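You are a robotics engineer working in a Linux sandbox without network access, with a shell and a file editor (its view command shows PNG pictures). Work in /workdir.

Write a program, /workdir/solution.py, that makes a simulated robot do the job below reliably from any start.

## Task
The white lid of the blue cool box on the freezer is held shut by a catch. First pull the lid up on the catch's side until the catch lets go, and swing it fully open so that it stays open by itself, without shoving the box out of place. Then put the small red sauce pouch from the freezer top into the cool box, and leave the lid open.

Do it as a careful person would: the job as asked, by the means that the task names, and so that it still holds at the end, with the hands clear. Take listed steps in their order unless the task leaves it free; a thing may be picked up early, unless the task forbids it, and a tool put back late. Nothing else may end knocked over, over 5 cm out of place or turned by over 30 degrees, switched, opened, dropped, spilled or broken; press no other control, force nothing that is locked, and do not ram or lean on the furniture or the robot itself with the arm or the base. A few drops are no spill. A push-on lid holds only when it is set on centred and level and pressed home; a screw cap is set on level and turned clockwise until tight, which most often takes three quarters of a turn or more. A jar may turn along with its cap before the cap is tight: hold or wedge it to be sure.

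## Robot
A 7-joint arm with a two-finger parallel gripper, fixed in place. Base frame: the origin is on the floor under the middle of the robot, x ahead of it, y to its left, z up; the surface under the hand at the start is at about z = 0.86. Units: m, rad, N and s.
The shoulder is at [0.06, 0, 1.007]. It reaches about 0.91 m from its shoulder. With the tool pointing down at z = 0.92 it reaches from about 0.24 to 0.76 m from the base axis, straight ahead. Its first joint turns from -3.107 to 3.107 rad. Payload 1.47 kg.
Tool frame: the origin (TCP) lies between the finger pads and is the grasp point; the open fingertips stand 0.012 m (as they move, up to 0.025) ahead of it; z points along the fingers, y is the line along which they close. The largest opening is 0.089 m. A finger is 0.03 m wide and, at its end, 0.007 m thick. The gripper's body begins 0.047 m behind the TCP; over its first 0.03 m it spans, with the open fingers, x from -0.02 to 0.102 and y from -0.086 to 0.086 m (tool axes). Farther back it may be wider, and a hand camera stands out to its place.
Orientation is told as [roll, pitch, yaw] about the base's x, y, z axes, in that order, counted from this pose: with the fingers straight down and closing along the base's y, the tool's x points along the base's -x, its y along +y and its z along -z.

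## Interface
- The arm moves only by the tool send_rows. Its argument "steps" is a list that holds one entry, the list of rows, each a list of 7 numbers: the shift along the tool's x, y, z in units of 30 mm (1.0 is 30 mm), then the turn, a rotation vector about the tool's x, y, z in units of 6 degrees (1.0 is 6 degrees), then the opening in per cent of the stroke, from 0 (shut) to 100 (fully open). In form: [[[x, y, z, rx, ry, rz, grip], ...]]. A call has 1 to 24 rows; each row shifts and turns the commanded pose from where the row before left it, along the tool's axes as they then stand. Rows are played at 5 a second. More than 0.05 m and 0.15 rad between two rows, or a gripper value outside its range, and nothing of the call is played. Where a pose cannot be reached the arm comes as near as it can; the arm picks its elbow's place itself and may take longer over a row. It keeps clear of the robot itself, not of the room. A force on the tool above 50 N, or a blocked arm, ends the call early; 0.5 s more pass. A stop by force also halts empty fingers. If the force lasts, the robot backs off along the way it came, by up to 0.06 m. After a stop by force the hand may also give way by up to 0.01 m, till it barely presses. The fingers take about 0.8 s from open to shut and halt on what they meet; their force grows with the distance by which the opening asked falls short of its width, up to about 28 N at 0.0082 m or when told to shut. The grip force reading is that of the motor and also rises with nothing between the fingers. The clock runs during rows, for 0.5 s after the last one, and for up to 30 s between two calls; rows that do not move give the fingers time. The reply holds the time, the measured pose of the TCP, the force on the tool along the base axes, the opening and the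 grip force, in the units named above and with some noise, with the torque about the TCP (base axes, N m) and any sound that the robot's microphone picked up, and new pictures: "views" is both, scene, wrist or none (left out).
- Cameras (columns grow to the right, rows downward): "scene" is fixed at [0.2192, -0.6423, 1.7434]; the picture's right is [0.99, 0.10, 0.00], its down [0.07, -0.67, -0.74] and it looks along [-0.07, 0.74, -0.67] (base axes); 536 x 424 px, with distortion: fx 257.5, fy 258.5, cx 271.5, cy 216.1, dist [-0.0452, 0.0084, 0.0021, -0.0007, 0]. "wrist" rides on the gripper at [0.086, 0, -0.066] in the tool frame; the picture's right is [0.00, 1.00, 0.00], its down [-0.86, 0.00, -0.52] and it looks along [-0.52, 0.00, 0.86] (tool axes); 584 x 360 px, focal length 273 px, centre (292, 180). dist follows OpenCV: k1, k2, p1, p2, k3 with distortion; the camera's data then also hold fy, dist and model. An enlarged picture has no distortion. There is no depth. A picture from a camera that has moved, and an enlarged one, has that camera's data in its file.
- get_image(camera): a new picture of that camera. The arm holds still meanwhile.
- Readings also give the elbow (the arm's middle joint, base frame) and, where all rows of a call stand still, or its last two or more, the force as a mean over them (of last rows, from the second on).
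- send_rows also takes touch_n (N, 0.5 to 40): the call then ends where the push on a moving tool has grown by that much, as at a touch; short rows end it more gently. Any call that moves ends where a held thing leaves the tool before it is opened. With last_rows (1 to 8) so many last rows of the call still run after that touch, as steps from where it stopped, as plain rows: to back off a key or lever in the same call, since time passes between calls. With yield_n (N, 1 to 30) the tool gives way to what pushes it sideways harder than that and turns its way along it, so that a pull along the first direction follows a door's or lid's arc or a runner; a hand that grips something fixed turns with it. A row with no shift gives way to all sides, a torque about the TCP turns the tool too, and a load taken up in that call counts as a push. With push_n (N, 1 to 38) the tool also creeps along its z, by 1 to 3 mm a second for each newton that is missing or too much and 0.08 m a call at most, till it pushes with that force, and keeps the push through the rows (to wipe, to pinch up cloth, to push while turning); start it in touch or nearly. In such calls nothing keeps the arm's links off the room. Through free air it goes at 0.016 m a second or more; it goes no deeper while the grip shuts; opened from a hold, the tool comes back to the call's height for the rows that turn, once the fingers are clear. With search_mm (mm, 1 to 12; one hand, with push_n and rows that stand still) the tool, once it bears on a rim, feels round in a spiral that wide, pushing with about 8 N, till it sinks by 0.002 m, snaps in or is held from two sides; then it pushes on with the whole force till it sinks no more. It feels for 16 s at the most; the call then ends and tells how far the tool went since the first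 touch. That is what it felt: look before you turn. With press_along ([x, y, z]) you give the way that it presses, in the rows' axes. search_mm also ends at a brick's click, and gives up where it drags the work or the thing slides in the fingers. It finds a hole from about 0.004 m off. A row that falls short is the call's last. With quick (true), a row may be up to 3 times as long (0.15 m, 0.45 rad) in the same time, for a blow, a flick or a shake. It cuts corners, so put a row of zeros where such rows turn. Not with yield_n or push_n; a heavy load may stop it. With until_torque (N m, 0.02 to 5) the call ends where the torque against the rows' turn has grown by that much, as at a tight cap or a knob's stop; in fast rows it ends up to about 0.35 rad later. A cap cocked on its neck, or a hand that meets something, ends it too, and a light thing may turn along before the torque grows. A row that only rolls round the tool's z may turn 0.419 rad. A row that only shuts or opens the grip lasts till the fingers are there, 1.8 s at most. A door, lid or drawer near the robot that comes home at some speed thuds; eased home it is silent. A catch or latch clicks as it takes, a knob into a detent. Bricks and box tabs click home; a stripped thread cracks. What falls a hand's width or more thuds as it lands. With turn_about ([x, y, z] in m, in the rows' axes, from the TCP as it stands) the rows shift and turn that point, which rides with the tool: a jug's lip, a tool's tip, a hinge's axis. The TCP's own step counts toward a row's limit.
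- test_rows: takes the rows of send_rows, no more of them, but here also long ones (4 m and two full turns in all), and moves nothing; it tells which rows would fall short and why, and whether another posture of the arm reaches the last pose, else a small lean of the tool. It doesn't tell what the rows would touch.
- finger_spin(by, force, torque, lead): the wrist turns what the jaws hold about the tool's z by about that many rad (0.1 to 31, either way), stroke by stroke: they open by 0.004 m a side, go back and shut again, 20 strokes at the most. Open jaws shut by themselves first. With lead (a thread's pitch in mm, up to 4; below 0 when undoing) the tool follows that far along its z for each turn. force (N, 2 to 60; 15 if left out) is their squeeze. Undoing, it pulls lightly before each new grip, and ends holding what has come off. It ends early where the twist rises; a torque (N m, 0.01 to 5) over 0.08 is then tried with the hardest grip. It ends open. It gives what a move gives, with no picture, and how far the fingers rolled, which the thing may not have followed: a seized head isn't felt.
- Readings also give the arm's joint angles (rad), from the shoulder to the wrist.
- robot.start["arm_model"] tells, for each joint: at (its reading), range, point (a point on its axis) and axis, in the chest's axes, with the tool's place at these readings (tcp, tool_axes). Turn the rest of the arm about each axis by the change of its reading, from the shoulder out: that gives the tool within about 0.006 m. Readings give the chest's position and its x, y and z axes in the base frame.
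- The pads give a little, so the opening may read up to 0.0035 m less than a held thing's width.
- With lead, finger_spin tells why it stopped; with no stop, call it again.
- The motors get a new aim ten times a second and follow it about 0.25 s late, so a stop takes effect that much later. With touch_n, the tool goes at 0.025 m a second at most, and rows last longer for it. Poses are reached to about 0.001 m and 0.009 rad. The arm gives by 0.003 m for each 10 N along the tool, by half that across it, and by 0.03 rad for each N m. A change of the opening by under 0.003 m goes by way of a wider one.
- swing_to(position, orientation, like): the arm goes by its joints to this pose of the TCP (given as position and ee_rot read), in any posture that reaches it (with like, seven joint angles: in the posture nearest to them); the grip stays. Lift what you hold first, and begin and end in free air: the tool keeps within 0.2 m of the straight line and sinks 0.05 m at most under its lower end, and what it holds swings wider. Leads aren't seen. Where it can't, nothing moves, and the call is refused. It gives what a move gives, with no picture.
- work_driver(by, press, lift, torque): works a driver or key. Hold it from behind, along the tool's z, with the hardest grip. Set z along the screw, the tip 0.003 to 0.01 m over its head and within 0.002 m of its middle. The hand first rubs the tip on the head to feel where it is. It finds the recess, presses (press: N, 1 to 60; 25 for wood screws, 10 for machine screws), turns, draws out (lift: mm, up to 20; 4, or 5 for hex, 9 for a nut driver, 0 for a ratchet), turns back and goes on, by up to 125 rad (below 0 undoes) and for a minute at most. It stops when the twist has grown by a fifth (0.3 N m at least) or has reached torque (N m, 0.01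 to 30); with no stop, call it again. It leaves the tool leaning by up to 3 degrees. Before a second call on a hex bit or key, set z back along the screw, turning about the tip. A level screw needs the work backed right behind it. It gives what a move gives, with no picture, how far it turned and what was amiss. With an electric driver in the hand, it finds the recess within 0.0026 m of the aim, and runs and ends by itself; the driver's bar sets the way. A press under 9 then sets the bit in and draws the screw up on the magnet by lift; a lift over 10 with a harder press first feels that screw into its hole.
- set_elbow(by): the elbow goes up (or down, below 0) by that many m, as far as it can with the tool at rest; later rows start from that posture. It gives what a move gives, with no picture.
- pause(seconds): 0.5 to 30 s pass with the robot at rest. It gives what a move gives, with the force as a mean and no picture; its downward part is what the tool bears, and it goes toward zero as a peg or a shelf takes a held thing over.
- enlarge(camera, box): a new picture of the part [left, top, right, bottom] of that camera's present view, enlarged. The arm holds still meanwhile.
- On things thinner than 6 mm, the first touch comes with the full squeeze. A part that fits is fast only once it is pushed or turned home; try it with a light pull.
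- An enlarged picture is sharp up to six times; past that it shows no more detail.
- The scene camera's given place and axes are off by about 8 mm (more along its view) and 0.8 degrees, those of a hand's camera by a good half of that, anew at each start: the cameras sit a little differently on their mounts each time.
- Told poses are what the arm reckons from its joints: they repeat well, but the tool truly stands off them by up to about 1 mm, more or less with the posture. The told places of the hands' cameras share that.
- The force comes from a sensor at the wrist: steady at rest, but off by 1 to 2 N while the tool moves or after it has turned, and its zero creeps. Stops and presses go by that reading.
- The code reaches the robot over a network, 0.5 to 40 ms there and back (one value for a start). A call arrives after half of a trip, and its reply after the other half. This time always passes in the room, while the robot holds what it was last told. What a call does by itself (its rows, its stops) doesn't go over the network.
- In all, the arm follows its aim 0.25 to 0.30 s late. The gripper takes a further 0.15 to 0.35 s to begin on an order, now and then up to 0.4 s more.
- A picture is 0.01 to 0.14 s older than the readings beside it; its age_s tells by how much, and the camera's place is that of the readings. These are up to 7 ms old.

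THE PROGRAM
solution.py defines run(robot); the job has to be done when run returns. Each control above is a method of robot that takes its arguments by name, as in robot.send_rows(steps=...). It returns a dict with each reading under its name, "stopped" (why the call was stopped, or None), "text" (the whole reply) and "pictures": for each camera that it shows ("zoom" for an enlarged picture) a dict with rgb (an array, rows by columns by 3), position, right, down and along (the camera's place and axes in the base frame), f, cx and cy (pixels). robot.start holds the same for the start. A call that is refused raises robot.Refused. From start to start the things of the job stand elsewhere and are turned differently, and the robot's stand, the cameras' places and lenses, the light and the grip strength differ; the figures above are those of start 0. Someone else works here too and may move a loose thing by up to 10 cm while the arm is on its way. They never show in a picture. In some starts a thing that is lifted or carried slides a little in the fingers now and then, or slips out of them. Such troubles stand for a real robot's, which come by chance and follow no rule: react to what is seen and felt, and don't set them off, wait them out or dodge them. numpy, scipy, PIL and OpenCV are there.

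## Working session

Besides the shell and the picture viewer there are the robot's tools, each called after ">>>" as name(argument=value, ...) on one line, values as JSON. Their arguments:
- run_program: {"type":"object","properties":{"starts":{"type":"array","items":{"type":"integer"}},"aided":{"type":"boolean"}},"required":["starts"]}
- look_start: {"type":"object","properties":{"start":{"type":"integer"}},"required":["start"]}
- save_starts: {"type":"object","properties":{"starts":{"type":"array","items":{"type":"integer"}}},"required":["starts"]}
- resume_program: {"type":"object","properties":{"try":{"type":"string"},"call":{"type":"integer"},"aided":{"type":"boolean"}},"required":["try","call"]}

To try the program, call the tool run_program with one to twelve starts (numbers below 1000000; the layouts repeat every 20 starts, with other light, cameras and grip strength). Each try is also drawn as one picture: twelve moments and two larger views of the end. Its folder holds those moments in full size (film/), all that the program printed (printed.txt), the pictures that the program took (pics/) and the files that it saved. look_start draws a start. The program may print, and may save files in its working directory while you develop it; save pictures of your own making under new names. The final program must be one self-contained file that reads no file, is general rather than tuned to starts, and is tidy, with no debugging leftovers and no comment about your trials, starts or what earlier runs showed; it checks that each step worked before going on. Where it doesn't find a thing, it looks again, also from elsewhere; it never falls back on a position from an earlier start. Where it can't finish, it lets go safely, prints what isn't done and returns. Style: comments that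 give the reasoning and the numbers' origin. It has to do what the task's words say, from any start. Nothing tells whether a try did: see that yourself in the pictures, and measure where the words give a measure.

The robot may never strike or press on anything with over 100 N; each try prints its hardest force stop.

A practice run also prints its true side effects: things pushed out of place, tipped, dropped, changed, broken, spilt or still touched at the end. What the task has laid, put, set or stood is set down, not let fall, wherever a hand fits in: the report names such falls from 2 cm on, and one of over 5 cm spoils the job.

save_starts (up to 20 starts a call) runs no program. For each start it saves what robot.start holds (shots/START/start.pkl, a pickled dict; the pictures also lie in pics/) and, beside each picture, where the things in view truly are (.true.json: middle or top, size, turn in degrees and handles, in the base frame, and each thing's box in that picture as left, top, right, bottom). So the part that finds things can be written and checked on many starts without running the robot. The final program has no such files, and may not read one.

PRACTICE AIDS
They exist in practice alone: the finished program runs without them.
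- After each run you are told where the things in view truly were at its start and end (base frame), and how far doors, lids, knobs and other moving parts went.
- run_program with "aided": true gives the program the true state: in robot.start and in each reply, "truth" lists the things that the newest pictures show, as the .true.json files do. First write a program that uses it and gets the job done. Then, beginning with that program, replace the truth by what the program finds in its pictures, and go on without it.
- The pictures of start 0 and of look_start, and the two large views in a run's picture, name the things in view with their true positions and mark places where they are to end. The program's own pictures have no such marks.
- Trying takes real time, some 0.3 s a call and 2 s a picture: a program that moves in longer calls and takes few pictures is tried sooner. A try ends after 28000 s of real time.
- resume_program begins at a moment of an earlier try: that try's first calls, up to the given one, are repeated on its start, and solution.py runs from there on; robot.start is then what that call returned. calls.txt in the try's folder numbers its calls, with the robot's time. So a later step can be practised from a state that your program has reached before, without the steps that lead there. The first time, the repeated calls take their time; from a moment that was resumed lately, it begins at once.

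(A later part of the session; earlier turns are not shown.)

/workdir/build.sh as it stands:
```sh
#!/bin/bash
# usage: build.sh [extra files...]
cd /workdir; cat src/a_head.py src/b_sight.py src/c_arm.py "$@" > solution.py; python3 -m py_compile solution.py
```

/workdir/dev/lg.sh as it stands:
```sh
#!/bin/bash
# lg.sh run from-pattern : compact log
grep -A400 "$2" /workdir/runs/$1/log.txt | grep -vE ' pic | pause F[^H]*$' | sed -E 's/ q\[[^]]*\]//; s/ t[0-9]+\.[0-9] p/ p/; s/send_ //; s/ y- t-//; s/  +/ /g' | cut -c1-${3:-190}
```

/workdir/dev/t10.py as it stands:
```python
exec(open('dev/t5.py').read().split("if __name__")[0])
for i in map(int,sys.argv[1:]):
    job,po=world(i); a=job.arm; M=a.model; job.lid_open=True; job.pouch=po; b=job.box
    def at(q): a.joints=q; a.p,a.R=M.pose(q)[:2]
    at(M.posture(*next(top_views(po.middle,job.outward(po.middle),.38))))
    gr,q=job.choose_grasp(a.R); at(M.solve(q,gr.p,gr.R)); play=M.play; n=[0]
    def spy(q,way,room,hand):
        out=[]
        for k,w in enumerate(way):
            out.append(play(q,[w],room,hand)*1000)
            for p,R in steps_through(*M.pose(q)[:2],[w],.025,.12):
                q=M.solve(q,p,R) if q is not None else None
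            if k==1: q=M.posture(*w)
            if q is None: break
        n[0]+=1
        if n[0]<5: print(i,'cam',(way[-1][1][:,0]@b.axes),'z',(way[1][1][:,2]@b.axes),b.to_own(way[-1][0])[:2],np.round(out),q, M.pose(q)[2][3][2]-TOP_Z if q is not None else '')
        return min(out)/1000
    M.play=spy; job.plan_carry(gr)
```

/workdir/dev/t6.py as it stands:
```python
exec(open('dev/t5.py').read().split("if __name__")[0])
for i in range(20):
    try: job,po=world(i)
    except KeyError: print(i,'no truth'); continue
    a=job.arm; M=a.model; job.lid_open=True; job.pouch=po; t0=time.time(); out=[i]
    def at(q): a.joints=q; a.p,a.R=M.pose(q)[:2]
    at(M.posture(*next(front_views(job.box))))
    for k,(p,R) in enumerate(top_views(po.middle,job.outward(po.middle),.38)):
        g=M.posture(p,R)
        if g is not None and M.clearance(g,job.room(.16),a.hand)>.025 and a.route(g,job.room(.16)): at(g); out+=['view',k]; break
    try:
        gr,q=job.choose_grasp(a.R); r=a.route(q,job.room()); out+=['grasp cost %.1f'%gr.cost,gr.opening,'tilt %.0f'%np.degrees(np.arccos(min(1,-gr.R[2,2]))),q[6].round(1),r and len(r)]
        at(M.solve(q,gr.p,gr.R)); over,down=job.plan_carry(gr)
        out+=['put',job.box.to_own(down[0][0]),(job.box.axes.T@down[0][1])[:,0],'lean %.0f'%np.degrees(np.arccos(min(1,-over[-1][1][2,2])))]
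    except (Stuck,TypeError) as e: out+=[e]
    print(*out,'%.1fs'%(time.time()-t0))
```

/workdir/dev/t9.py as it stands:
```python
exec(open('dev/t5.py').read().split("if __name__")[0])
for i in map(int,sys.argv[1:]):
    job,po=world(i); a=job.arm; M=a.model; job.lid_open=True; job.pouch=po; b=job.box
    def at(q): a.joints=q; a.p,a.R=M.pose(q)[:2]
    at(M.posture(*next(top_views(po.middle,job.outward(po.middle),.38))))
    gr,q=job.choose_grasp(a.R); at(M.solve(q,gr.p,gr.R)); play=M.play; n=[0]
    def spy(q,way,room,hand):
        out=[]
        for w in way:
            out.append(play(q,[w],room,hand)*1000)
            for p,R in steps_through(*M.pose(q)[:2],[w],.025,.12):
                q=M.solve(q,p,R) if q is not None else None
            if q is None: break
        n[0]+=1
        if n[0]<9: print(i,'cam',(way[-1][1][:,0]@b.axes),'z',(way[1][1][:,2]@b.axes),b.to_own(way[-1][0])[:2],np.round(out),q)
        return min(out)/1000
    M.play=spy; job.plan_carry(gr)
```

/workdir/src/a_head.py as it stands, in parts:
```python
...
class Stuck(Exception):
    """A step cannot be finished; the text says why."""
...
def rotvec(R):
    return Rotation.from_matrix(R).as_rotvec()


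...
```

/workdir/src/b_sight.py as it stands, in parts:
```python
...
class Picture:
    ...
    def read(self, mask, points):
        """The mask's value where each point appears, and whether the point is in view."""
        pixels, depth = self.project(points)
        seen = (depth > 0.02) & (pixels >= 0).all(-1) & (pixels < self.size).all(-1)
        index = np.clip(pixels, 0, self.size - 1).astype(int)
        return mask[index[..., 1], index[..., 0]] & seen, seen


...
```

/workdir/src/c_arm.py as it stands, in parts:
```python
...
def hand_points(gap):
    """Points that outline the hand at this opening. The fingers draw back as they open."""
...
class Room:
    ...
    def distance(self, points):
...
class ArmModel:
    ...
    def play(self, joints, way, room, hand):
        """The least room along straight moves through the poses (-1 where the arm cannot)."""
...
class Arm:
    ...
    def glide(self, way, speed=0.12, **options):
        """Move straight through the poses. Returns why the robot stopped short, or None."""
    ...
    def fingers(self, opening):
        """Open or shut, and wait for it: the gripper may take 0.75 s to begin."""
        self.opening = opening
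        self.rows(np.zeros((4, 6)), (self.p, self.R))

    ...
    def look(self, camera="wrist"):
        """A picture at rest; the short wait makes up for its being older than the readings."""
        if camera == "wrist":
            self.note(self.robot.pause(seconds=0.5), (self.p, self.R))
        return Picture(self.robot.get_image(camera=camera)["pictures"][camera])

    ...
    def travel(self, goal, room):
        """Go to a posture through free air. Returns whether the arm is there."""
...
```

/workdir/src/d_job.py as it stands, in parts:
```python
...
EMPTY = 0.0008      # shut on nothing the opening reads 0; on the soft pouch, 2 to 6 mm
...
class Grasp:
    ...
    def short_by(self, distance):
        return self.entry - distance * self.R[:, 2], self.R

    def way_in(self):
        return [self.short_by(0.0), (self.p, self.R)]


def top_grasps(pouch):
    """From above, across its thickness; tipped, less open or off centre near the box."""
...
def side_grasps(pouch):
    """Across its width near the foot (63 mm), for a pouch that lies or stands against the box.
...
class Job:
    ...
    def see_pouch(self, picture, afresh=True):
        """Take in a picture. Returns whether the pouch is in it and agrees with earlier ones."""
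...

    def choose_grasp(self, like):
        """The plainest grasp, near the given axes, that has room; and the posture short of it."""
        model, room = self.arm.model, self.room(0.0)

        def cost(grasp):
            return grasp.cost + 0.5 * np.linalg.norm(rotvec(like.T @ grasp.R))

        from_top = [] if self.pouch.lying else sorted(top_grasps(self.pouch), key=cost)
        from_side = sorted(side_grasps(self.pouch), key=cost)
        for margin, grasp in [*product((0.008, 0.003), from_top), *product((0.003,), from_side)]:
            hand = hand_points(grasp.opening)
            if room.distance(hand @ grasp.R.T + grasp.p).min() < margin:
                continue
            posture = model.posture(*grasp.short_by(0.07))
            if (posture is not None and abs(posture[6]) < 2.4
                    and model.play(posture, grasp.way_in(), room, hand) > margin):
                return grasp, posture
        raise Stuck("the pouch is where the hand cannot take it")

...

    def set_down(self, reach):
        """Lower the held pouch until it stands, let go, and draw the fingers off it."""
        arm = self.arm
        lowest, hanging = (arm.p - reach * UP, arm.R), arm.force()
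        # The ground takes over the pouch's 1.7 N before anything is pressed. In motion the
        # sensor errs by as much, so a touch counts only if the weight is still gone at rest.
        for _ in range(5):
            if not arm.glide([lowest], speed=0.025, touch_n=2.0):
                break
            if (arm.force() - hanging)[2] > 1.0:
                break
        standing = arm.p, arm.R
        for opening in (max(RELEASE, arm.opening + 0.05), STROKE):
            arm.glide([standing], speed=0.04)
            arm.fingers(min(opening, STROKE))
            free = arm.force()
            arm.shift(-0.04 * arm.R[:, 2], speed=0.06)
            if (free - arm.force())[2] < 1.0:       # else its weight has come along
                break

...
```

```bash
cd /workdir && dev/lg.sh 012_start56 '>> open_lid' | head -60; echo; dev/lg.sh 012_start45 '>> open_lid' | head -60
```

```text
>> open_lid (0.3s) 
>> fit_pouch (0.1s) [0.492 0.125] 47.2 ERR [-7. -2.4 0.2] miss [[-3, 1]]
 #34 p[ 0.46 -0.058 1.261] F[-0.6, -0.1, -0.1] gap 0.0888 pouch [0.499, 0.127, 0.92] y-133.0 t0
 #35 swing p[0.48 0.019 1.19 ] F[0.1, 0.0, 0.5] gap 0.0888 pouch [0.499, 0.127, 0.92] y-133.0 t0
 #36 swing p[0.5 0.07 1.163] F[-0.4, 0.3, 0.9] gap 0.0888 pouch [0.499, 0.127, 0.92] y-133.0 t0
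 #37 swing p[0.53 0.137 1.198] F[-0.4, -0.1, 0.5] gap 0.0888 pouch [0.499, 0.127, 0.92] y-133.0 t0
>> fit_pouch (0.1s) [0.498 0.132] 47.7 ERR [-1. 5.3 0.7] miss [[-3, 2]]
>> find_pouch (0.1s) None
 #40 swing p[0.517 0.097 1.162] F[-0.3, -0.1, 0.5] gap 0.0888 pouch [0.499, 0.127, 0.92] y-133.0 t0
 #41 swing p[0.502 0.067 1.14 ] F[-0.2, -0.2, 0.2] gap 0.0888 pouch [0.499, 0.127, 0.92] y-133.0 t0
 #42 swing p[0.5 0.097 1.067] F[-0.1, -0.1, 0.5] gap 0.0888 pouch [0.499, 0.127, 0.92] y-133.0 t0
 #43 p[0.5 0.097 1.066] F[-0.3, 0.1, 0.7] gap 0.0502 pouch [0.499, 0.127, 0.92] y-133.0 t0
>> fit_pouch (0.1s) [0.495 0.131] 48.4 ERR [-3.5 3.5 1.4] miss [[-3, 2], [-5, -1]]
 #46 p[0.5 0.097 1.067] F[-0.3, 0.2, 0.5] gap 0.0502 pouch [0.499, 0.127, 0.92] y-133.0 t0
 #47 p[0.496 0.117 1.012] F[0.1, 0.0, -0.2] gap 0.0502 pouch [0.499, 0.127, 0.92] y-133.0 t0
>> fit_pouch (0.1s) [0.495 0.13 ] 49.7 ERR [-4.1 2.6 2.7] miss [[-3, 2], [-4, -1], [-6, -1]]
 #50 p[0.498 0.095 1.066] F[-0.2, -0.1, -0.4] gap 0.0502 pouch [0.499, 0.127, 0.92] y-133.0 t0
>> take_pouch (0.4s) None
 #51 p[0.498 0.096 1.066] F[0.0, 0.1, -0.2] gap 0.0888 pouch [0.499, 0.127, 0.92] y-133.0 t0
 #52 swing p[0.518 0.117 1.127] F[-0.2, 0.0, 0.1] gap 0.0888 pouch [0.499, 0.127, 0.92] y-133.0 t0
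 #53 swing p[0.533 0.141 1.198] F[-0.1, 0.0, 0.4] gap 0.0888 pouch [0.499, 0.127, 0.92] y-133.0 t0
>> fit_pouch (0.1s) [0.498 0.132] 48.4 ERR [-1.1 5.3 1.4] miss [[-3, 2]]
>> find_pouch (0.1s) None
 #56 swing p[0.519 0.099 1.162] F[-0.1, 0.0, -0.1] gap 0.0888 pouch [0.499, 0.127, 0.92] y-133.0 t0
 #57 swing p[0.502 0.067 1.14 ] F[0.1, -0.2, -0.2] gap 0.0888 pouch [0.499, 0.127, 0.92] y-133.0 t0
 #58 swing p[0.5 0.097 1.066] F[0.1, -0.4, -0.1] gap 0.0888 pouch [0.499, 0.127, 0.92] y-133.0 t0
 #59 p[0.5 0.097 1.066] F[0.1, -0.3, 0.0] gap 0.0502 pouch [0.499, 0.127, 0.92] y-133.0 t0
>> fit_pouch (0.1s) [0.495 0.13 ] 48.5 ERR [-3.7 3.4 1.5] miss [[-3, 2], [-5, -1]]
 #62 p[0.5 0.097 1.066] F[0.0, -0.1, 0.1] gap 0.0502 pouch [0.499, 0.127, 0.92] y-133.0 t0
 #63 p[0.496 0.117 1.012] F[-0.1, 0.2, 0.0] gap 0.0502 pouch [0.499, 0.127, 0.92] y-133.0 t0
>> fit_pouch (0.1s) [0.495 0.129] 49.9 ERR [-4.3 2.4 2.9] miss [[-3, 3], [-5, -1], [-6, -1]]
 #66 p[0.498 0.095 1.066] F[0.0, 0.3, -0.4] gap 0.0502 pouch [0.499, 0.127, 0.92] y-133.0 t0
>> take_pouch (0.5s) None
 #67 p[0.498 0.095 1.066] F[0.1, 0.6, 0.2] gap 0.0888 pouch [0.499, 0.127, 0.92] y-133.0 t0
 #68 swing p[0.518 0.117 1.127] F[-0.1, 0.1, 0.0] gap 0.0888 pouch [0.499, 0.127, 0.92] y-133.0 t0
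 #69 swing p[0.533 0.141 1.198] F[-0.4, 0.0, 0.2] gap 0.0888 pouch [0.499, 0.127, 0.92] y-133.0 t0
>> fit_pouch (0.1s) [0.498 0.133] 48.0 ERR [-0.8 5.9 1. ] miss [[-3, 2]]
>> find_pouch (0.1s) None
 #72 swing p[0.519 0.1 1.162] F[-0.1, 0.2, 0.0] gap 0.0888 pouch [0.499, 0.127, 0.92] y-133.0 t0
 #73 swing p[0.502 0.068 1.14 ] F[-0.2, 0.1, -0.1] gap 0.0888 pouch [0.499, 0.127, 0.92] y-133.0 t0
 #74 swing p[0.5 0.098 1.066] F[-0.7, 0.3, -0.3] gap 0.0888 pouch [0.499, 0.127, 0.92] y-133.0 t0
 #75 p[0.5 0.098 1.066] F[-0.2, 0.1, -0.1] gap 0.0502 pouch [0.499, 0.127, 0.92] y-133.0 t0
>> fit_pouch (0.1s) [0.496 0.131] 48.4 ERR [-3.5 3.7 1.4] miss [[-3, 2], [-6, -1]]
 #78 p[0.5 0.098 1.066] F[-0.1, 0.0, 0.0] gap 0.0502 pouch [0.499, 0.127, 0.92] y-133.0 t0
 #79 p[0.496 0.117 1.012] F[-0.4, 0.0, 0.3] gap 0.0502 pouch [0.499, 0.127, 0.92] y-133.0 t0
>> fit_pouch (0.1s) [0.495 0.13 ] 49.7 ERR [-4.2 2.7 2.7] miss [[-3, 3], [-5, -1], [-6, -1]]
 #82 p[0.498 0.096 1.067] F[-0.2, 0.1, 0.1] gap 0.0502 pouch [0.499, 0.127, 0.92] y-133.0 t0
>> take_pouch (0.4s) None
 #83 p[0.498 0.096 1.066] F[-0.2, 0.1, -0.1] gap 0.0888 pouch [0.499, 0.127, 0.92] y-133.0 t0
 #84 swing p[0.519 0.117 1.127] F[-0.2, 0.2, -0.2] gap 0.0888 pouch [0.499, 0.127, 0.92] y-133.0 t0
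 #85 swing p[0.533 0.141 1.198] F[-0.4, 0.1, 0.0] gap 0.0888 pouch [0.499, 0.127, 0.92] y-133.0 t0
>> fit_pouch (0.1s) [0.499 0.133] 47.9 ERR [-0.5 5.6 0.9] miss [[-4, 2]]
>> find_pouch (0.1s) None
 #88 swing p[0.519 0.1 1.163] F[0.0, -0.3, 0.3] gap 0.0888 pouch [0.499, 0.127, 0.92] y-133.0 t0
 #89 swing p[0.502 0.068 1.141] F[0.0, -0.1, -0.2] gap 0.0888 pouch [0.499, 0.127, 0.92] y-133.0 t0
 #90 swing p[0.501 0.097 1.067] F[0.2, -0.2, -0.1] gap 0.0888 pouch [0.499, 0.127, 0.92] y-133.0 t0
 #91 p[0.501 0.097 1.067] F[0.1, -0.4, -0.1] gap 0.0502 pouch [0.499, 0.127, 0.92] y-133.0 t0
>> fit_pouch (0.1s) [0.496 0.131] 48.3 ERR [-3.2 3.7 1.3] miss [[-3, 2], [-5, -1]]
 #94 p[0.501 0.097 1.067] F[0.3, -0.3, 0.2] gap 0.0502 pouch [0.499, 0.127, 0.92] y-133.0 t0
 #95 p[0.496 0.117 1.012] F[-0.3, 0.5, 0.1] gap 0.0502 pouch [0.499, 0.127, 0.92] y-133.0 t0

>> open_lid (0.2s) 
>> fit_pouch (0.1s) [0.51 0.247] 2.9 ERR [-0.5 -5.1 -1.1] miss [[-4, -2]]
 #33 p[0.416 0.041 1.262] F[0.7, -1.0, -2.2] gap 0.0890 pouch [0.511, 0.252, 0.92] y4.0 t0
 #34 swing p[0.452 0.098 1.196] F[0.9, -0.3, -0.8] gap 0.0890 pouch [0.511, 0.252, 0.92] y4.0 t0
 #35 swing p[0.5 0.159 1.171] F[1.3, -0.1, 0.1] gap 0.0890 pouch [0.511, 0.252, 0.92] y4.0 t0
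 #36 swing p[0.546 0.266 1.198] F[1.4, 0.4, -0.3] gap 0.0890 pouch [0.511, 0.252, 0.92] y4.0 t0
>> fit_pouch (0.1s) [0.518 0.254] 4.0 ERR [ 6.6 2.2 -0. ] miss [[-7, 1]]
>> find_pouch (0.1s) None
 #39 swing p[0.474 0.195 1.164] F[1.4, 0.3, 0.4] gap 0.0890 pouch [0.511, 0.252, 0.92] y4.0 t0
 #40 swing p[0.52 0.216 1.065] F[1.4, 0.4, 0.5] gap 0.0890 pouch [0.511, 0.252, 0.92] y4.0 t0
 #41 p[0.52 0.216 1.065] F[1.1, 0.4, 0.5] gap 0.0499 pouch [0.511, 0.252, 0.92] y4.0 t0
>> fit_pouch (0.1s) [0.515 0.254] 7.2 ERR [3.8 1.8 3.2] miss [[-6, 2], [-6, -3]]
 #44 p[0.52 0.216 1.064] F[1.4, 0.2, 0.5] gap 0.0499 pouch [0.511, 0.252, 0.92] y4.0 t0
 #45 p[0.517 0.239 1.012] F[-0.1, -0.1, 0.1] gap 0.0499 pouch [0.511, 0.252, 0.92] y4.0 t0
>> fit_pouch (0.1s) [0.515 0.254] 7.8 ERR [3.7 2.3 3.8] miss [[-7, 2], [-6, -3], [-6, -2]]
 #48 p[0.517 0.239 1.012] F[0.0, 0.1, 0.0] gap 0.0499 pouch [0.511, 0.252, 0.92] y4.0 t0
 #49 p[0.515 0.249 0.943] F[0.1, 0.1, 0.1] gap 0.0499 pouch [0.511, 0.252, 0.92] y4.0 t0
 #50 p[0.516 0.248 0.942] F[0.0, -0.1, 0.0] gap 0.0058 pouch [0.512, 0.256, 0.921] INHAND [-2. 1. 23.]
>> take_pouch (0.5s) 
>> plan_carry (0.6s) 
 #51 p[0.515 0.244 1. ] F[0.0, 0.0, -1.5] gap 0.0058 pouch [0.511, 0.253, 0.979] INHAND [-3. 0. 23.]
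 #52 p[0.516 0.168 1.04 ] F[0.1, 0.3, -2.0] gap 0.0051 pouch [0.512, 0.178, 1.018] INHAND [-3. -0. 24.]
 #53 p[0.43 0.148 1.308] F[-0.3, -0.5, -2.3] gap 0.0051 pouch [0.429, 0.155, 1.285] INHAND [-4. -1. 24.]
 #54 p[0.443 0.42 1.308] F[0.1, -0.5, -2.9] gap 0.0048 pouch [0.443, 0.427, 1.285] INHAND [-3. -1. 24.]
 #55 p[0.442 0.42 1.15 ] F[-0.1, -0.9, -2.0] gap 0.0048 pouch [0.436, 0.419, 1.126] INHAND [-4. -0. 24.]
 #56 p[0.443 0.419 1.037] F[0.0, -0.8, -2.0] gap 0.0048 pouch [0.436, 0.419, 1.013] INHAND [-3. -1. 25.]
 #57 pause F[-0.13, -0.72, -1.59] pouch [0.435, 0.419, 1.013] INHAND [-4. -2. 25.]
 #58 p[0.443 0.419 0.97 ] F[0.1, -0.1, 0.3] gap 0.0038 pouch [0.434, 0.418, 0.947] INHAND [-6. -2. 24.] STOP stopped in row 16: the force on the tool changed by as much 
 #59 pause F[0.15, 0.0, 0.1] pouch [0.434, 0.418, 0.947] INHAND [-5. -1. 24.]
 #60 p[0.442 0.419 0.97 ] F[0.1, 0.2, 0.4] gap 0.0038 pouch [0.434, 0.418, 0.947] INHAND [-5. -1. 24.]
 #61 p[0.442 0.419 0.969] F[0.1, 0.1, 0.0] gap 0.0755 pouch [0.432, 0.418, 0.946]
 #63 p[0.449 0.415 1.008] F[0.0, 0.2, -0.3] gap 0.0755 pouch [0.432, 0.418, 0.946]
>> set_down (0.0s) None
 #65 p[0.44 0.418 1.307] F[-0.1, 0.1, -1.0] gap 0.0755 pouch [0.432, 0.418, 0.946]
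>> put_pouch (0.1s) None
 #66 swing p[0.363 0.463 1.26 ] F[-0.2, -1.0, -1.3] gap 0.0752 pouch [0.432, 0.418, 0.946]
 #67 swing p[0.288 0.469 1.206] F[-0.6, -2.5, -1.5] gap 0.0755 pouch [0.432, 0.418, 0.946]
>> pouch_in_box (0.1s) True
>> stow_pouch (1.3s) None
 #70 p[0.288 0.469 1.206] F[-0.7, -2.7, -1.7] gap 0.0883 pouch [0.432, 0.418, 0.946]
 #71 swing p[0.377 0.295 1.236] F[-0.6, -0.9, -1.0] gap 0.0883 pouch [0.432, 0.418, 0.946]
 #72 swing p[0.38 0.15 1.337] F[-0.6, -0.1, -0.9] gap 0.0883 pouch [0.432, 0.418, 0.946]
 #73 swing p[0.297 0.027 1.462] F[-0.4, -0.4, -2.7] gap 0.0883 pouch [0.432, 0.418, 0.946]
 #74 swing p[0.416 0.042 1.261] F[-0.5, -0.7, -2.4] gap 0.0883 pouch [0.432, 0.418, 0.946]
>> rim_shows (0.0s) True
>> fit_box (0.0s) [0.457 0.422] 360.1 ERR [-0.8 -5.2 0.1] share 1.00 n=1
>> box_is_there (0.0s) True
>> study_box (0.1s) 
>> open_lid (0.1s) 
```

```bash
cd /workdir && python3 - <<'EOF'
s=open('src/d_job.py').read()
i=s.index("    def choose_grasp(self, like):"); j=s.index("    def set_down(self, reach):")
new='''    def choose_grasp(self, like, within=np.pi):
        """The plainest grasp with room, turned no more than given from these axes; or None."""
        model, room = self.arm.model, self.room(0.0)

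        def angle(grasp):
            return np.linalg.norm(rotvec(like.T @ grasp.R))

        def best_first(grasps):
            return sorted((grasp for grasp in grasps if angle(grasp) <= within),
                          key=lambda grasp: grasp.cost + 0.5 * angle(grasp))

        from_top = [] if self.pouch.lying else best_first(top_grasps(self.pouch))
        from_side = best_first(side_grasps(self.pouch))
        for margin, grasp in [*product((0.008, 0.003), from_top), *product((0.003,), from_side)]:
            hand = hand_points(grasp.opening)
            if room.distance(hand @ grasp.R.T + grasp.p).min() < margin:
                continue
            posture = model.posture(*grasp.short_by(0.07))
            # The last joint keeps 0.6 rad in hand for the turns that follow.
            if (posture is not None and abs(posture[6]) < 2.4
                    and model.play(posture, grasp.way_in(), room, hand) > margin):
                return grasp
        return None

    def holds(self):
        return self.arm.gap > self.arm.opening + EMPTY

    def take_pouch(self):
        """Close in on the pouch, looking again on the way. Returns the grasp if it is held."""
        arm = self.arm
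        grasp = self.choose_grasp(arm.R)
        if grasp is None or not arm.travel(arm.model.posture(*grasp.short_by(0.07)), self.room()):
            raise Stuck("the pouch is where the hand cannot take it")
        arm.fingers(grasp.opening)
        for last in (False, True):
            better = self.see_pouch(arm.look(), afresh=False) and self.choose_grasp(grasp.R, 0.6)
            if not better:
                break
            grasp, arm.opening = better, better.opening
            # The hand turns into line first: turning would upset the reading of a touch.
            if arm.glide([(arm.p, grasp.R)]) or arm.glide(
                    grasp.way_in() if last else [grasp.short_by(0.012)], touch_n=2.5):
                break
            if last:
                arm.fingers(grasp.squeeze)
                if self.holds():
                    return grasp
                arm.fingers(grasp.opening)
        arm.glide([grasp.short_by(0.012), grasp.short_by(0.07)])
        return None

'''
open('src/d_job.py','w').write(s[:i]+new+s[j:])
for f in ('dev/t6.py','dev/t9.py','dev/t10.py'):
    t=open(f).read().replace("gr,q=job.choose_grasp(a.R);","gr=job.choose_grasp(a.R); q=M.posture(*gr.short_by(.07));"); open(f,'w').write(t)
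EOF
./build.sh src/d_job.py dev/wrap.py
cat > dev/sum.py <<'EOF'
# compact summary of the logs of a run: python3 dev/sum.py 013
import sys,glob,re,numpy as np
for d in sorted(glob.glob('/workdir/runs/%s_*'%sys.argv[1]),key=lambda d:int(d.split('start')[1].split('_')[0])):
    try: L=open(d+'/log.txt').read().splitlines()
    except FileNotFoundError: continue
    steps=[];last=None;notes=[];hand=None
    for l in L:
        m=re.match(r'>> (\w+) \(\S+\) ?(.*)',l)
        if m and m[1] in('touch_box','lift_lid','find_pouch','take_pouch','stand_pouch','put_pouch','pouch_in_box','set_down'):
            steps.append(m[1].split('_')[0]+('!' if (m[1]=='take_pouch' and m[2]=='None') else '='+m[2][0] if m[1]=='pouch_in_box' else ''))
        m=re.search(r'#(\d+).* pouch \[(.*?)\] y(\S+) t(\S+)',l)
        if m and 'INHAND' not in l:
            p=np.array(eval(m[2]))
            if last is not None and np.linalg.norm(p-last)>0.008: notes.append('#%s pouch->%s t%s'%(m[1],p,m[4]))
            last=p; hand=None
        m=re.search(r'#(\d+).*INHAND \[(.*?)\]',l)
        if m:
            h=np.array(m[2].split(),float); last=None
            if hand is None or np.linalg.norm(h-hand)>6: notes.append('#%s hand%s'%(m[1],h.astype(int).tolist())); hand=h
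        m=re.search(r'#(\d+).*(STOP.*|REFUSED.*)',l)
        if m and 'changed by as much' not in l and 'force on the tool' not in l: notes.append('#%s %s'%(m[1],m[2][:70]))
        m=re.search(r'#(\d+).*HEARD (.*?)( STOP|$)',l)
        if m and 'click' not in m[2]: notes.append('#%s heard %s'%(m[1],m[2][:40]))
    print(d.split('/')[-1],' '.join(steps),'|','; '.join(notes))
EOF
python3 dev/sum.py 012
```

```text
012_start40 touch touch lift find take set put pouch=T | #58 hand[-2, 1, 23]
012_start41 touch touch lift find take set put pouch=T | #11 REFUSED it found no way there; nothing moved; #52 hand[-6, 1, 22]
012_start45 touch touch lift find take set put pouch=T | #50 hand[-2, 1, 23]
012_start53 touch touch lift find take set put pouch=T | #51 hand[4, 2, 21]
012_start56 touch touch lift find take! find take! find take! find take! find take! find take! find take! find take! | 
012_start59 touch touch lift find take set put pouch=T | #51 hand[9, 0, 21]
```

>>> run_program(starts=[56,42,43,44,46,47,48,49,50,51,52,54], aided=true)

```text
start 56: the program ran to its end; ended at 127 s after 80 calls; force stops 0; side effects: none; picture: runs/013_start56/film.png
truly, at the start (base frame, m): cool box lid middle [0.506, 0.327, 1.187], turned to -0.0 degrees (shut 0.0, open 105.0); small chilli sauce pouch middle [0.499, 0.127, 0.92], turned -133.0 degrees; cool box middle [0.508, 0.328, 1.005], turned 0.0 degrees
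truly, at the end (base frame, m): cool box lid middle [0.505, 0.525, 1.268], turned to 105.0 degrees (shut 0.0, open 105.0); cool box middle [0.508, 0.327, 1.005], turned 0.0 degrees
truly, parts that move: cool box lid turns from 0 (shut) to 105 (open) degrees: -0 at the start, -0 to 105 on the way, 105 at the end; cool box handle turns from -96 (shut) to 96 (open) degrees: -96 at the start, -96 to -96 on the way, -96 at the end; left chest thermostat dial turns from 0 (shut) to 180 (open) degrees: 90 at the start, 90 to 90 on the way, 90 at the end; left freezer lid turns from 0 (shut) to 56 (open) degrees: -0 at the start, -0 to -0 on the way, -0 at the end

start 42: the program ran to its end; ended at 138 s after 87 calls; force stops 0; side effects: none; picture: runs/013_start42/film.png
truly, at the start (base frame, m): cool box lid middle [0.518, -0.127, 1.187], turned to -0.0 degrees (shut 0.0, open 105.0); small chilli sauce pouch middle [0.3, -0.424, 0.92], turned 171.0 degrees; cool box middle [0.52, -0.127, 1.005], turned -45.0 degrees; cool box handle middle [0.613, -0.029, 1.085], turned to -96.0 degrees (shut -96.0, open 96.0)
truly, at the end (base frame, m): cool box lid middle [0.658, 0.014, 1.268], turned to 105.0 degrees (shut 0.0, open 105.0); small chilli sauce pouch middle [0.5, -0.108, 0.947]; cool box middle [0.519, -0.128, 1.005], turned -45.0 degrees
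truly, parts that move: cool box lid turns from 0 (shut) to 105 (open) degrees: -0 at the start, -0 to 105 on the way, 105 at the end; cool box handle turns from -96 (shut) to 96 (open) degrees: -96 at the start, -96 to -96 on the way, -96 at the end; left freezer lid turns from 0 (shut) to 56 (open) degrees: -0 at the start, -0 to -0 on the way, -0 at the end

start 43: the program ran to its end; ended at 127 s after 81 calls; force stops 0; side effects: none; picture: runs/013_start43/film.png
truly, at the start (base frame, m): cool box lid middle [0.456, 0.277, 1.187], turned to -0.0 degrees (shut 0.0, open 105.0); small chilli sauce pouch middle [0.477, -0.276, 0.92], turned -83.0 degrees; cool box middle [0.458, 0.278, 1.005], turned 0.0 degrees; cool box handle middle [0.454, 0.413, 1.085], turned to -96.0 degrees (shut -96.0, open 96.0)
truly, at the end (base frame, m): cool box lid middle [0.455, 0.475, 1.268], turned to 105.0 degrees (shut 0.0, open 105.0); small chilli sauce pouch middle [0.459, 0.31, 0.947]; cool box middle [0.458, 0.277, 1.005], turned 0.0 degrees
truly, parts that move: cool box lid turns from 0 (shut) to 105 (open) degrees: -0 at the start, -0 to 105 on the way, 105 at the end; cool box handle turns from -96 (shut) to 96 (open) degrees: -96 at the start, -96 to -96 on the way, -96 at the end; left carton flap turns from 0 (shut) to 190 (open) degrees: 234.1 at the start, 234.1 to 234.1 on the way, 234.1 at the end; front carton flap turns from 0 (shut) to 190 (open) degrees: 255.9 at the start, 255.9 to 255.9 on the way, 255.9 at the end

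start 44: the program ran to its end; ended at 135 s after 87 calls; force stops 0; side effects: none; picture: runs/013_start44/film.png
truly, at the start (base frame, m): cool box lid middle [0.589, -0.127, 1.187], turned to -0.0 degrees (shut 0.0, open 105.0); small chilli sauce pouch middle [0.338, -0.432, 0.92], turned 49.0 degrees; cool box middle [0.59, -0.127, 1.005], turned -45.0 degrees; cool box handle middle [0.684, -0.029, 1.085], turned to -96.0 degrees (shut -96.0, open 96.0)
truly, at the end (base frame, m): cool box lid middle [0.729, 0.014, 1.268], turned to 105.0 degrees (shut 0.0, open 105.0); small chilli sauce pouch middle [0.594, -0.109, 0.947]; cool box middle [0.59, -0.128, 1.005], turned -45.0 degrees
truly, parts that move: cool box lid turns from 0 (shut) to 105 (open) degrees: -0 at the start, -0 to 105 on the way, 105 at the end; cool box handle turns from -96 (shut) to 96 (open) degrees: -96 at the start, -96 to -96 on the way, -96 at the end; left freezer lid turns from 0 (shut) to 56 (open) degrees: -0 at the start, -0 to -0 on the way, -0 at the end

start 46: the program ran to its end; ended at 142 s after 89 calls; force stops 0; side effects: none; picture: runs/013_start46/film.png
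truly, at the start (base frame, m): cool box lid middle [0.553, -0.162, 1.187], turned to -0.0 degrees (shut 0.0, open 105.0); small chilli sauce pouch middle [0.128, -0.397, 0.92], turned 24.0 degrees; cool box middle [0.555, -0.163, 1.005], turned -45.0 degrees; cool box handle middle [0.649, -0.064, 1.085], turned to -96.0 degrees (shut -96.0, open 96.0)
truly, at the end (base frame, m): cool box lid middle [0.693, -0.021, 1.268], turned to 105.0 degrees (shut 0.0, open 105.0); small chilli sauce pouch middle [0.568, -0.156, 0.947]; cool box middle [0.555, -0.163, 1.005], turned -45.0 degrees
truly, parts that move: cool box lid turns from 0 (shut) to 105 (open) degrees: -0 at the start, -0 to 105 on the way, 105 at the end; cool box handle turns from -96 (shut) to 96 (open) degrees: -96 at the start, -96 to -96 on the way, -96 at the end; left chest thermostat dial turns from 0 (shut) to 180 (open) degrees: 90 at the start, 90 to 90 on the way, 90 at the end

start 47: the program ran to its end; ended at 141 s after 88 calls; force stops 0; side effects: none; picture: runs/013_start47/film.png
truly, at the start (base frame, m): cool box lid middle [0.553, -0.162, 1.187], turned to -0.0 degrees (shut 0.0, open 105.0); small chilli sauce pouch middle [0.402, -0.353, 0.92], turned 101.0 degrees; cool box middle [0.555, -0.163, 1.005], turned -45.0 degrees; cool box handle middle [0.649, -0.064, 1.085], turned to -96.0 degrees (shut -96.0, open 96.0)
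truly, at the end (base frame, m): cool box lid middle [0.693, -0.021, 1.268], turned to 105.0 degrees (shut 0.0, open 105.0); small chilli sauce pouch middle [0.547, -0.144, 0.947]; cool box middle [0.555, -0.163, 1.005], turned -45.0 degrees
truly, parts that move: cool box lid turns from 0 (shut) to 105 (open) degrees: -0 at the start, -0 to 105 on the way, 105 at the end; cool box handle turns from -96 (shut) to 96 (open) degrees: -96 at the start, -96 to -96 on the way, -96 at the end; left freezer lid turns from 0 (shut) to 56 (open) degrees: -0 at the start, -0 to -0 on the way, -0 at the end

start 48: the program ran to its end; ended at 138 s after 87 calls; force stops 0; side effects: none; picture: runs/013_start48/film.png
truly, at the start (base frame, m): cool box lid middle [0.456, 0.227, 1.187], turned to -0.0 degrees (shut 0.0, open 105.0); small chilli sauce pouch middle [0.485, -0.157, 0.92], turned 33.0 degrees; cool box middle [0.458, 0.228, 1.005], turned 0.0 degrees; cool box handle middle [0.454, 0.363, 1.085], turned to -96.0 degrees (shut -96.0, open 96.0)
truly, at the end (base frame, m): cool box lid middle [0.455, 0.425, 1.268], turned to 105.0 degrees (shut 0.0, open 105.0); small chilli sauce pouch middle [0.447, 0.223, 0.947]; cool box middle [0.458, 0.227, 1.005], turned 0.0 degrees
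truly, parts that move: cool box lid turns from 0 (shut) to 105 (open) degrees: -0 at the start, -0 to 105 on the way, 105 at the end; cool box handle turns from -96 (shut) to 96 (open) degrees: -96 at the start, -96 to -96 on the way, -96 at the end; left carton flap turns from 0 (shut) to 190 (open) degrees: 234.1 at the start, 234.1 to 234.1 on the way, 234.1 at the end; left freezer lid turns from 0 (shut) to 56 (open) degrees: -0 at the start, -0 to -0 on the way, -0 at the end

start 49: the program ran to its end; ended at 119 s after 76 calls; force stops 0; side effects: none; picture: runs/013_start49/film.png
truly, at the start (base frame, m): cool box lid middle [0.506, 0.277, 1.187], turned to -0.0 degrees (shut 0.0, open 105.0); small chilli sauce pouch middle [0.575, -0.002, 0.92], turned 67.0 degrees; cool box middle [0.508, 0.278, 1.005], turned 0.0 degrees
truly, at the end (base frame, m): cool box lid middle [0.505, 0.475, 1.268], turned to 105.0 degrees (shut 0.0, open 105.0); cool box middle [0.508, 0.277, 1.005], turned 0.0 degrees
truly, parts that move: cool box lid turns from 0 (shut) to 105 (open) degrees: -0 at the start, -0 to 105 on the way, 105 at the end; cool box handle turns from -96 (shut) to 96 (open) degrees: -96 at the start, -96 to -96 on the way, -96 at the end; left freezer lid turns from 0 (shut) to 56 (open) degrees: -0 at the start, -0 to -0 on the way, -0 at the end

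start 50: the program ran to its end; ended at 120 s after 77 calls; force stops 0; side effects: none; picture: runs/013_start50/film.png
truly, at the start (base frame, m): cool box lid middle [0.456, 0.277, 1.187], turned to -0.0 degrees (shut 0.0, open 105.0); small chilli sauce pouch middle [0.474, -0.259, 0.92], turned -60.0 degrees; cool box middle [0.458, 0.278, 1.005], turned 0.0 degrees
truly, at the end (base frame, m): cool box lid middle [0.455, 0.475, 1.268], turned to 105.0 degrees (shut 0.0, open 105.0); small chilli sauce pouch middle [0.441, 0.285, 0.947]; cool box middle [0.458, 0.277, 1.005], turned 0.0 degrees
truly, parts that move: cool box lid turns from 0 (shut) to 105 (open) degrees: -0 at the start, -0 to 105 on the way, 105 at the end; cool box handle turns from -96 (shut) to 96 (open) degrees: -96 at the start, -96 to -96 on the way, -96 at the end; left carton flap turns from 0 (shut) to 190 (open) degrees: 234.1 at the start, 234.1 to 234.1 on the way, 234.1 at the end; front carton flap turns from 0 (shut) to 190 (open) degrees: 255.9 at the start, 255.9 to 255.9 on the way, 255.9 at the end; left chest thermostat dial turns from 0 (shut) to 180 (open) degrees: 90 at the start, 90 to 90 on the way, 90 at the end

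start 51: the program ran to its end; ended at 119 s after 76 calls; force stops 0; side effects: none; picture: runs/013_start51/film.png
truly, at the start (base frame, m): cool box lid middle [0.506, 0.277, 1.187], turned to -0.0 degrees (shut 0.0, open 105.0); small chilli sauce pouch middle [0.378, -0.218, 0.92], turned 174.0 degrees; cool box middle [0.508, 0.278, 1.005], turned 0.0 degrees
truly, at the end (base frame, m): cool box lid middle [0.505, 0.475, 1.268], turned to 105.0 degrees (shut 0.0, open 105.0); small chilli sauce pouch middle [0.481, 0.285, 0.947]; cool box middle [0.508, 0.277, 1.005], turned 0.0 degrees
truly, parts that move: cool box lid turns from 0 (shut) to 105 (open) degrees: -0 at the start, -0 to 105 on the way, 105 at the end; cool box handle turns from -96 (shut) to 96 (open) degrees: -96 at the start, -96 to -96 on the way, -96 at the end

start 52: the program ran to its end; ended at 116 s after 76 calls; force stops 0; side effects: none; picture: runs/013_start52/film.png
truly, at the start (base frame, m): cool box lid middle [0.506, 0.327, 1.187], turned to -0.0 degrees (shut 0.0, open 105.0); small chilli sauce pouch middle [0.501, -0.262, 0.92], turned 157.0 degrees; cool box middle [0.508, 0.328, 1.005], turned 0.0 degrees
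truly, at the end (base frame, m): cool box lid middle [0.505, 0.525, 1.268], turned to 105.0 degrees (shut 0.0, open 105.0); small chilli sauce pouch middle [0.484, 0.333, 0.947]; cool box middle [0.508, 0.327, 1.005], turned 0.0 degrees
truly, parts that move: cool box lid turns from 0 (shut) to 105 (open) degrees: -0 at the start, -0 to 105 on the way, 105 at the end; cool box handle turns from -96 (shut) to 96 (open) degrees: -96 at the start, -96 to -96 on the way, -96 at the end; left carton flap turns from 0 (shut) to 190 (open) degrees: 234.1 at the start, 234.1 to 234.1 on the way, 234.1 at the end; front carton flap turns from 0 (shut) to 190 (open) degrees: 255.9 at the start, 255.9 to 255.9 on the way, 255.9 at the end; left chest thermostat dial turns from 0 (shut) to 180 (open) degrees: 90 at the start, 90 to 90 on the way, 90 at the end

start 54: the program ran to its end; ended at 119 s after 76 calls; force stops 0; side effects: none; picture: runs/013_start54/film.png
truly, at the start (base frame, m): cool box lid middle [0.506, 0.277, 1.187], turned to -0.0 degrees (shut 0.0, open 105.0); small chilli sauce pouch middle [0.582, -0.164, 0.92], turned -127.0 degrees; cool box middle [0.508, 0.278, 1.005], turned 0.0 degrees
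truly, at the end (base frame, m): cool box lid middle [0.505, 0.475, 1.268], turned to 105.0 degrees (shut 0.0, open 105.0); small chilli sauce pouch middle [0.489, 0.264, 0.947]; cool box middle [0.508, 0.277, 1.005], turned 0.0 degrees
truly, parts that move: cool box lid turns from 0 (shut) to 105 (open) degrees: -0 at the start, -0 to 105 on the way, 105 at the end; cool box handle turns from -96 (shut) to 96 (open) degrees: -96 at the start, -96 to -96 on the way, -96 at the end; left carton flap turns from 0 (shut) to 190 (open) degrees: 234.1 at the start, 234.1 to 234.1 on the way, 234.1 at the end; left freezer lid turns from 0 (shut) to 56 (open) degrees: -0 at the start, -0 to -0 on the way, -0 at the end; left chest thermostat dial turns from 0 (shut) to 180 (open) degrees: 90 at the start, 90 to 90 on the way, 90 at the end
```

```bash
cd /workdir && python3 dev/sum.py 013; grep -B6 -A8 REFUSED runs/012_start41/log.txt | cut -c1-220
```

```text
013_start42 touch touch lift find take set put pouch=T | #18 REFUSED it found no way there; nothing moved; #19 REFUSED it found no way there; nothing moved; #62 hand[-3, 1, 22]
013_start43 touch touch lift find take set put pouch=T | #51 hand[-4, -1, 22]
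013_start44 touch touch lift find take set put pouch=T | #61 hand[-7, 0, 22]
013_start46 touch touch lift find take set put pouch=T | #61 hand[0, -1, 22]
013_start47 touch touch lift find take set put pouch=T | #19 REFUSED it found no way there; nothing moved; #20 REFUSED it found no way there; nothing moved; #62 hand[0, 0, 22]
013_start48 touch touch lift find take set put pouch=T | #62 hand[3, -1, 22]
013_start49 touch touch lift find take set put pouch=T | #51 hand[-6, 0, 22]
013_start50 touch touch lift find take set put pouch=T | #50 hand[-4, 0, 22]; #51 hand[1, -3, 83]; #52 hand[1, -2, 89]; #53 hand[-3, 11, 87]; #55 hand[0, -1, 88]
013_start51 touch touch lift find take set put pouch=T | #50 hand[-1, 1, 22]
013_start52 touch touch lift find take set put pouch=T | #50 hand[-6, 0, 22]
013_start54 touch touch lift find take set put pouch=T | #51 hand[-4, 1, 22]
013_start56 touch touch lift find take set put pouch=T | #51 hand[-5, 11, 21]; #52 hand[-5, 2, 21]; #56 hand[-6, -4, 24]
>> survey (3.7s) None
 #6 send_ t9.5 p[0.27  0.    1.343] F[0.2, 0.2, 0.1] gap 0.0887 q[1.6, -0.6, -0.5, 1.1, -0.5, 2.5, -2.3] pouch [0.239, -0.514, 0.92] y-45.0 t0
 #7 swing t11.1 p[0.239 0.021 1.347] F[0.1, -0.1, -0.2] gap 0.0887 q[0.9, -0.4, -0.4, 1.1, -0.1, 2.5, -2.2] pouch [0.239, -0.514, 0.92] y-45.0 t0
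 #8 swing t12.6 p[0.292 0.018 1.327] F[-0.1, 0.1, 0.2] gap 0.0887 q[0.2, -0.2, -0.3, 1.1, 0.2, 2.5, -2.1] pouch [0.239, -0.514, 0.92] y-45.0 t0
 #9 swing t14.1 p[ 0.357 -0.079  1.301] F[0.0, -0.2, 0.6] gap 0.0887 q[-0.5, 0.1, -0.2, 1.0, 0.6, 2.5, -2.0] pouch [0.239, -0.514, 0.92] y-45.0 t0
 #10 swing t15.8 p[ 0.332 -0.259  1.283] F[-0.1, 0.1, 0.5] gap 0.0887 q[-1.1, 0.3, -0.1, 1.0, 1.0, 2.5, -1.8] pouch [0.239, -0.514, 0.92] y-45.0 t0
 #11 swing_to REFUSED it found no way there; nothing moved
 #12 swing t17.0 p[ 0.261 -0.385  1.298] F[-0.5, 0.1, 0.5] gap 0.0887 q[-1.6, 0.4, -0.0, 0.9, 1.2, 2.4, -1.7] pouch [0.239, -0.514, 0.92] y-45.0 t0
 #13 pause F[-0.62, 0.1, 0.44] pouch [0.239, -0.514, 0.92] y-45.0 t0
 #14 pic wrist pouch [0.239, -0.514, 0.92] y-45.0 t0
>> rim_shows (0.0s) False
>> fit_box (0.0s) [ 0.519 -0.122] 315.5 ERR [-1.3  5.4  0.5] share 0.89 n=1
>> box_is_there (0.0s) True
>> study_box (0.1s) 
 #15 send_ t20.4 p[ 0.262 -0.384  1.298] F[-0.5, 0.1, 0.3] gap 0.0000 q[-1.6, 0.4, -0.0, 0.9, 1.2, 2.4, -1.7] pouch [0.239, -0.514, 0.92] y-45.0 t0
```

```bash
cd /workdir && dev/lg.sh 013_start50 '#49 ' | head -20; grep -B4 -A5 REFUSED runs/013_start42/log.txt | cut -c1-140;  grep -B4 -A5 REFUSED runs/013_start47/log.txt | cut -c1-140; ls runs/013_start50 runs/013_start50/film
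```

```text
 #49 p[ 0.477 -0.263 0.943] F[0.0, -0.2, -0.2] gap 0.0496 pouch [0.474, -0.259, 0.92] y-60.0 t0
 #50 p[ 0.477 -0.263 0.943] F[0.0, 0.3, -0.2] gap 0.0065 pouch [0.476, -0.259, 0.921] INHAND [-4. -0. 22.]
>> take_pouch (0.4s) 
>> plan_carry (0.0s) 
 #51 p[ 0.477 -0.263 1.003] F[0.0, -0.3, -0.1] gap 0.0015 pouch [0.48, -0.262, 0.92] INHAND [ 1. -3. 83.]
 #52 p[ 0.477 -0.263 1.04 ] F[-0.2, 0.1, -2.1] gap 0.0012 pouch [0.479, -0.262, 0.951] INHAND [ 1. -2. 89.]
 #53 p[ 0.424 -0.002 1.308] F[-0.1, 0.1, -1.5] gap 0.0012 pouch [0.429, 0.003, 1.221] INHAND [-3. 11. 87.]
 #54 p[0.441 0.289 1.308] F[-0.3, 0.3, -1.0] gap 0.0012 pouch [0.446, 0.296, 1.222] INHAND [-5. 10. 86.]
 #55 p[0.441 0.289 1.15 ] F[-0.3, 0.3, -1.3] gap 0.0012 pouch [0.442, 0.29, 1.062] INHAND [-0. -1. 88.]
 #56 p[0.441 0.289 1.038] F[0.0, 0.2, -1.3] gap 0.0012 pouch [0.441, 0.29, 0.95] INHAND [-0. -0. 88.]
 #57 pause F[0.07, 0.15, -1.85] pouch [0.44, 0.29, 0.95] INHAND [-2. 0. 88.]
 #58 p[0.442 0.289 1.032] F[0.0, -0.4, 0.1] gap 0.0015 pouch [0.441, 0.289, 0.948] INHAND [-1. 0. 84.] STOP stopped in row 4: the force on the tool changed by as much a
 #59 pause F[0.24, -0.33, -0.07] pouch [0.441, 0.289, 0.948] INHAND [-1. 1. 84.]
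 #60 p[0.442 0.289 1.032] F[0.3, -0.4, 0.2] gap 0.0015 pouch [0.441, 0.289, 0.948] INHAND [-1. 1. 84.]
 #61 p[0.441 0.289 1.032] F[0.0, 0.0, 0.3] gap 0.0757 pouch [0.441, 0.285, 0.947]
 #63 p[0.441 0.289 1.072] F[0.1, -0.1, 0.1] gap 0.0757 pouch [0.441, 0.285, 0.947]
>> set_down (0.0s) None
 #65 p[0.441 0.289 1.308] F[-0.1, 0.1, 0.4] gap 0.0757 pouch [0.441, 0.285, 0.947]
>> put_pouch (0.0s) None
 #66 swing p[0.462 0.304 1.285] F[0.1, 0.1, 0.0] gap 0.0757 pouch [0.441, 0.285, 0.947]
 #14 send_ t27.7 p[ 0.207 -0.173  1.343] F[-0.1, 0.2, -0.2] gap 0.0887 q[0.9, -0.6, -0.5, 1.1, -0.6, 2.5, -2.5] pouch [0.3, -0.424, 0.92] y1
 #15 swing t29.3 p[ 0.216 -0.099  1.346] F[-0.2, 0.5, -0.2] gap 0.0887 q[0.2, -0.4, -0.4, 1.1, -0.1, 2.5, -2.3] pouch [0.3, -0.424, 0.92] y1
 #16 swing t30.8 p[ 0.284 -0.124  1.314] F[-0.3, 0.7, -0.2] gap 0.0887 q[-0.5, -0.1, -0.3, 1.1, 0.4, 2.5, -2.1] pouch [0.3, -0.424, 0.92] y1
 #17 swing t32.3 p[ 0.292 -0.255  1.285] F[-0.4, 0.6, -0.1] gap 0.0887 q[-1.2, 0.2, -0.2, 1.1, 0.8, 2.5, -1.9] pouch [0.3, -0.424, 0.92] y17
 #18 swing_to REFUSED it found no way there; nothing moved
 #19 swing_to REFUSED it found no way there; nothing moved
 #20 swing t33.7 p[ 0.223 -0.284  1.276] F[-0.2, 0.8, 0.1] gap 0.0887 q[-1.3, -0.0, -0.3, 1.5, 1.0, 2.4, -2.0] pouch [0.3, -0.424, 0.92] y17
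 #21 swing t35.1 p[ 0.164 -0.299  1.249] F[-0.3, 0.4, 0.0] gap 0.0887 q[-1.9, -0.2, -0.1, 1.9, 1.2, 2.3, -2.0] pouch [0.3, -0.424, 0.92] y17
 #22 pause F[-0.3, 0.97, -0.05] pouch [0.3, -0.424, 0.92] y171.0 t0
 #23 pic wrist pouch [0.3, -0.424, 0.92] y171.0 t0
>> rim_shows (0.0s) False
 #15 swing t29.1 p[ 0.181 -0.079  1.371] F[0.3, 1.3, -0.1] gap 0.0889 q[0.7, -0.5, -0.4, 1.0, -0.3, 2.7, -2.1] pouch [0.402, -0.353, 0.92] y
 #16 swing t30.5 p[ 0.257 -0.038  1.355] F[0.2, 1.2, 0.1] gap 0.0889 q[0.1, -0.2, -0.3, 0.9, 0.1, 2.6, -2.0] pouch [0.402, -0.353, 0.92] y10
 #17 swing t32.1 p[ 0.344 -0.11   1.318] F[-0.1, 1.0, 0.4] gap 0.0889 q[-0.6, 0.1, -0.2, 0.9, 0.5, 2.5, -1.8] pouch [0.402, -0.353, 0.92] y1
 #18 swing t33.5 p[ 0.345 -0.276  1.289] F[-0.6, 1.2, 0.7] gap 0.0889 q[-1.1, 0.4, -0.1, 0.8, 1.0, 2.5, -1.7] pouch [0.402, -0.353, 0.92] y1
 #19 swing_to REFUSED it found no way there; nothing moved
 #20 swing_to REFUSED it found no way there; nothing moved
 #21 swing t34.9 p[ 0.272 -0.322  1.286] F[-1.0, 1.1, 0.5] gap 0.0889 q[-1.5, 0.1, -0.1, 1.3, 1.1, 2.3, -1.8] pouch [0.402, -0.353, 0.92] y1
 #22 swing t36.2 p[ 0.204 -0.34   1.249] F[-1.5, 0.9, 0.6] gap 0.0889 q[-1.8, -0.1, -0.1, 1.9, 1.2, 2.1, -1.9] pouch [0.402, -0.353, 0.92] y
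 #23 pause F[-1.34, 0.68, 0.56] pouch [0.402, -0.353, 0.92] y101.0 t0
 #24 pic wrist pouch [0.402, -0.353, 0.92] y101.0 t0
>> rim_shows (0.0s) False
runs/013_start50:
calls.txt
film
film.png
log.txt
pics
printed.txt
solution.py

runs/013_start50/film:
00_0s.png
01_10s.png
02_21s.png
03_34s.png
04_48s.png
05_58s.png
06_64s.png
07_76s.png
08_87s.png
09_99s.png
10_113s.png
11_120s.png
```

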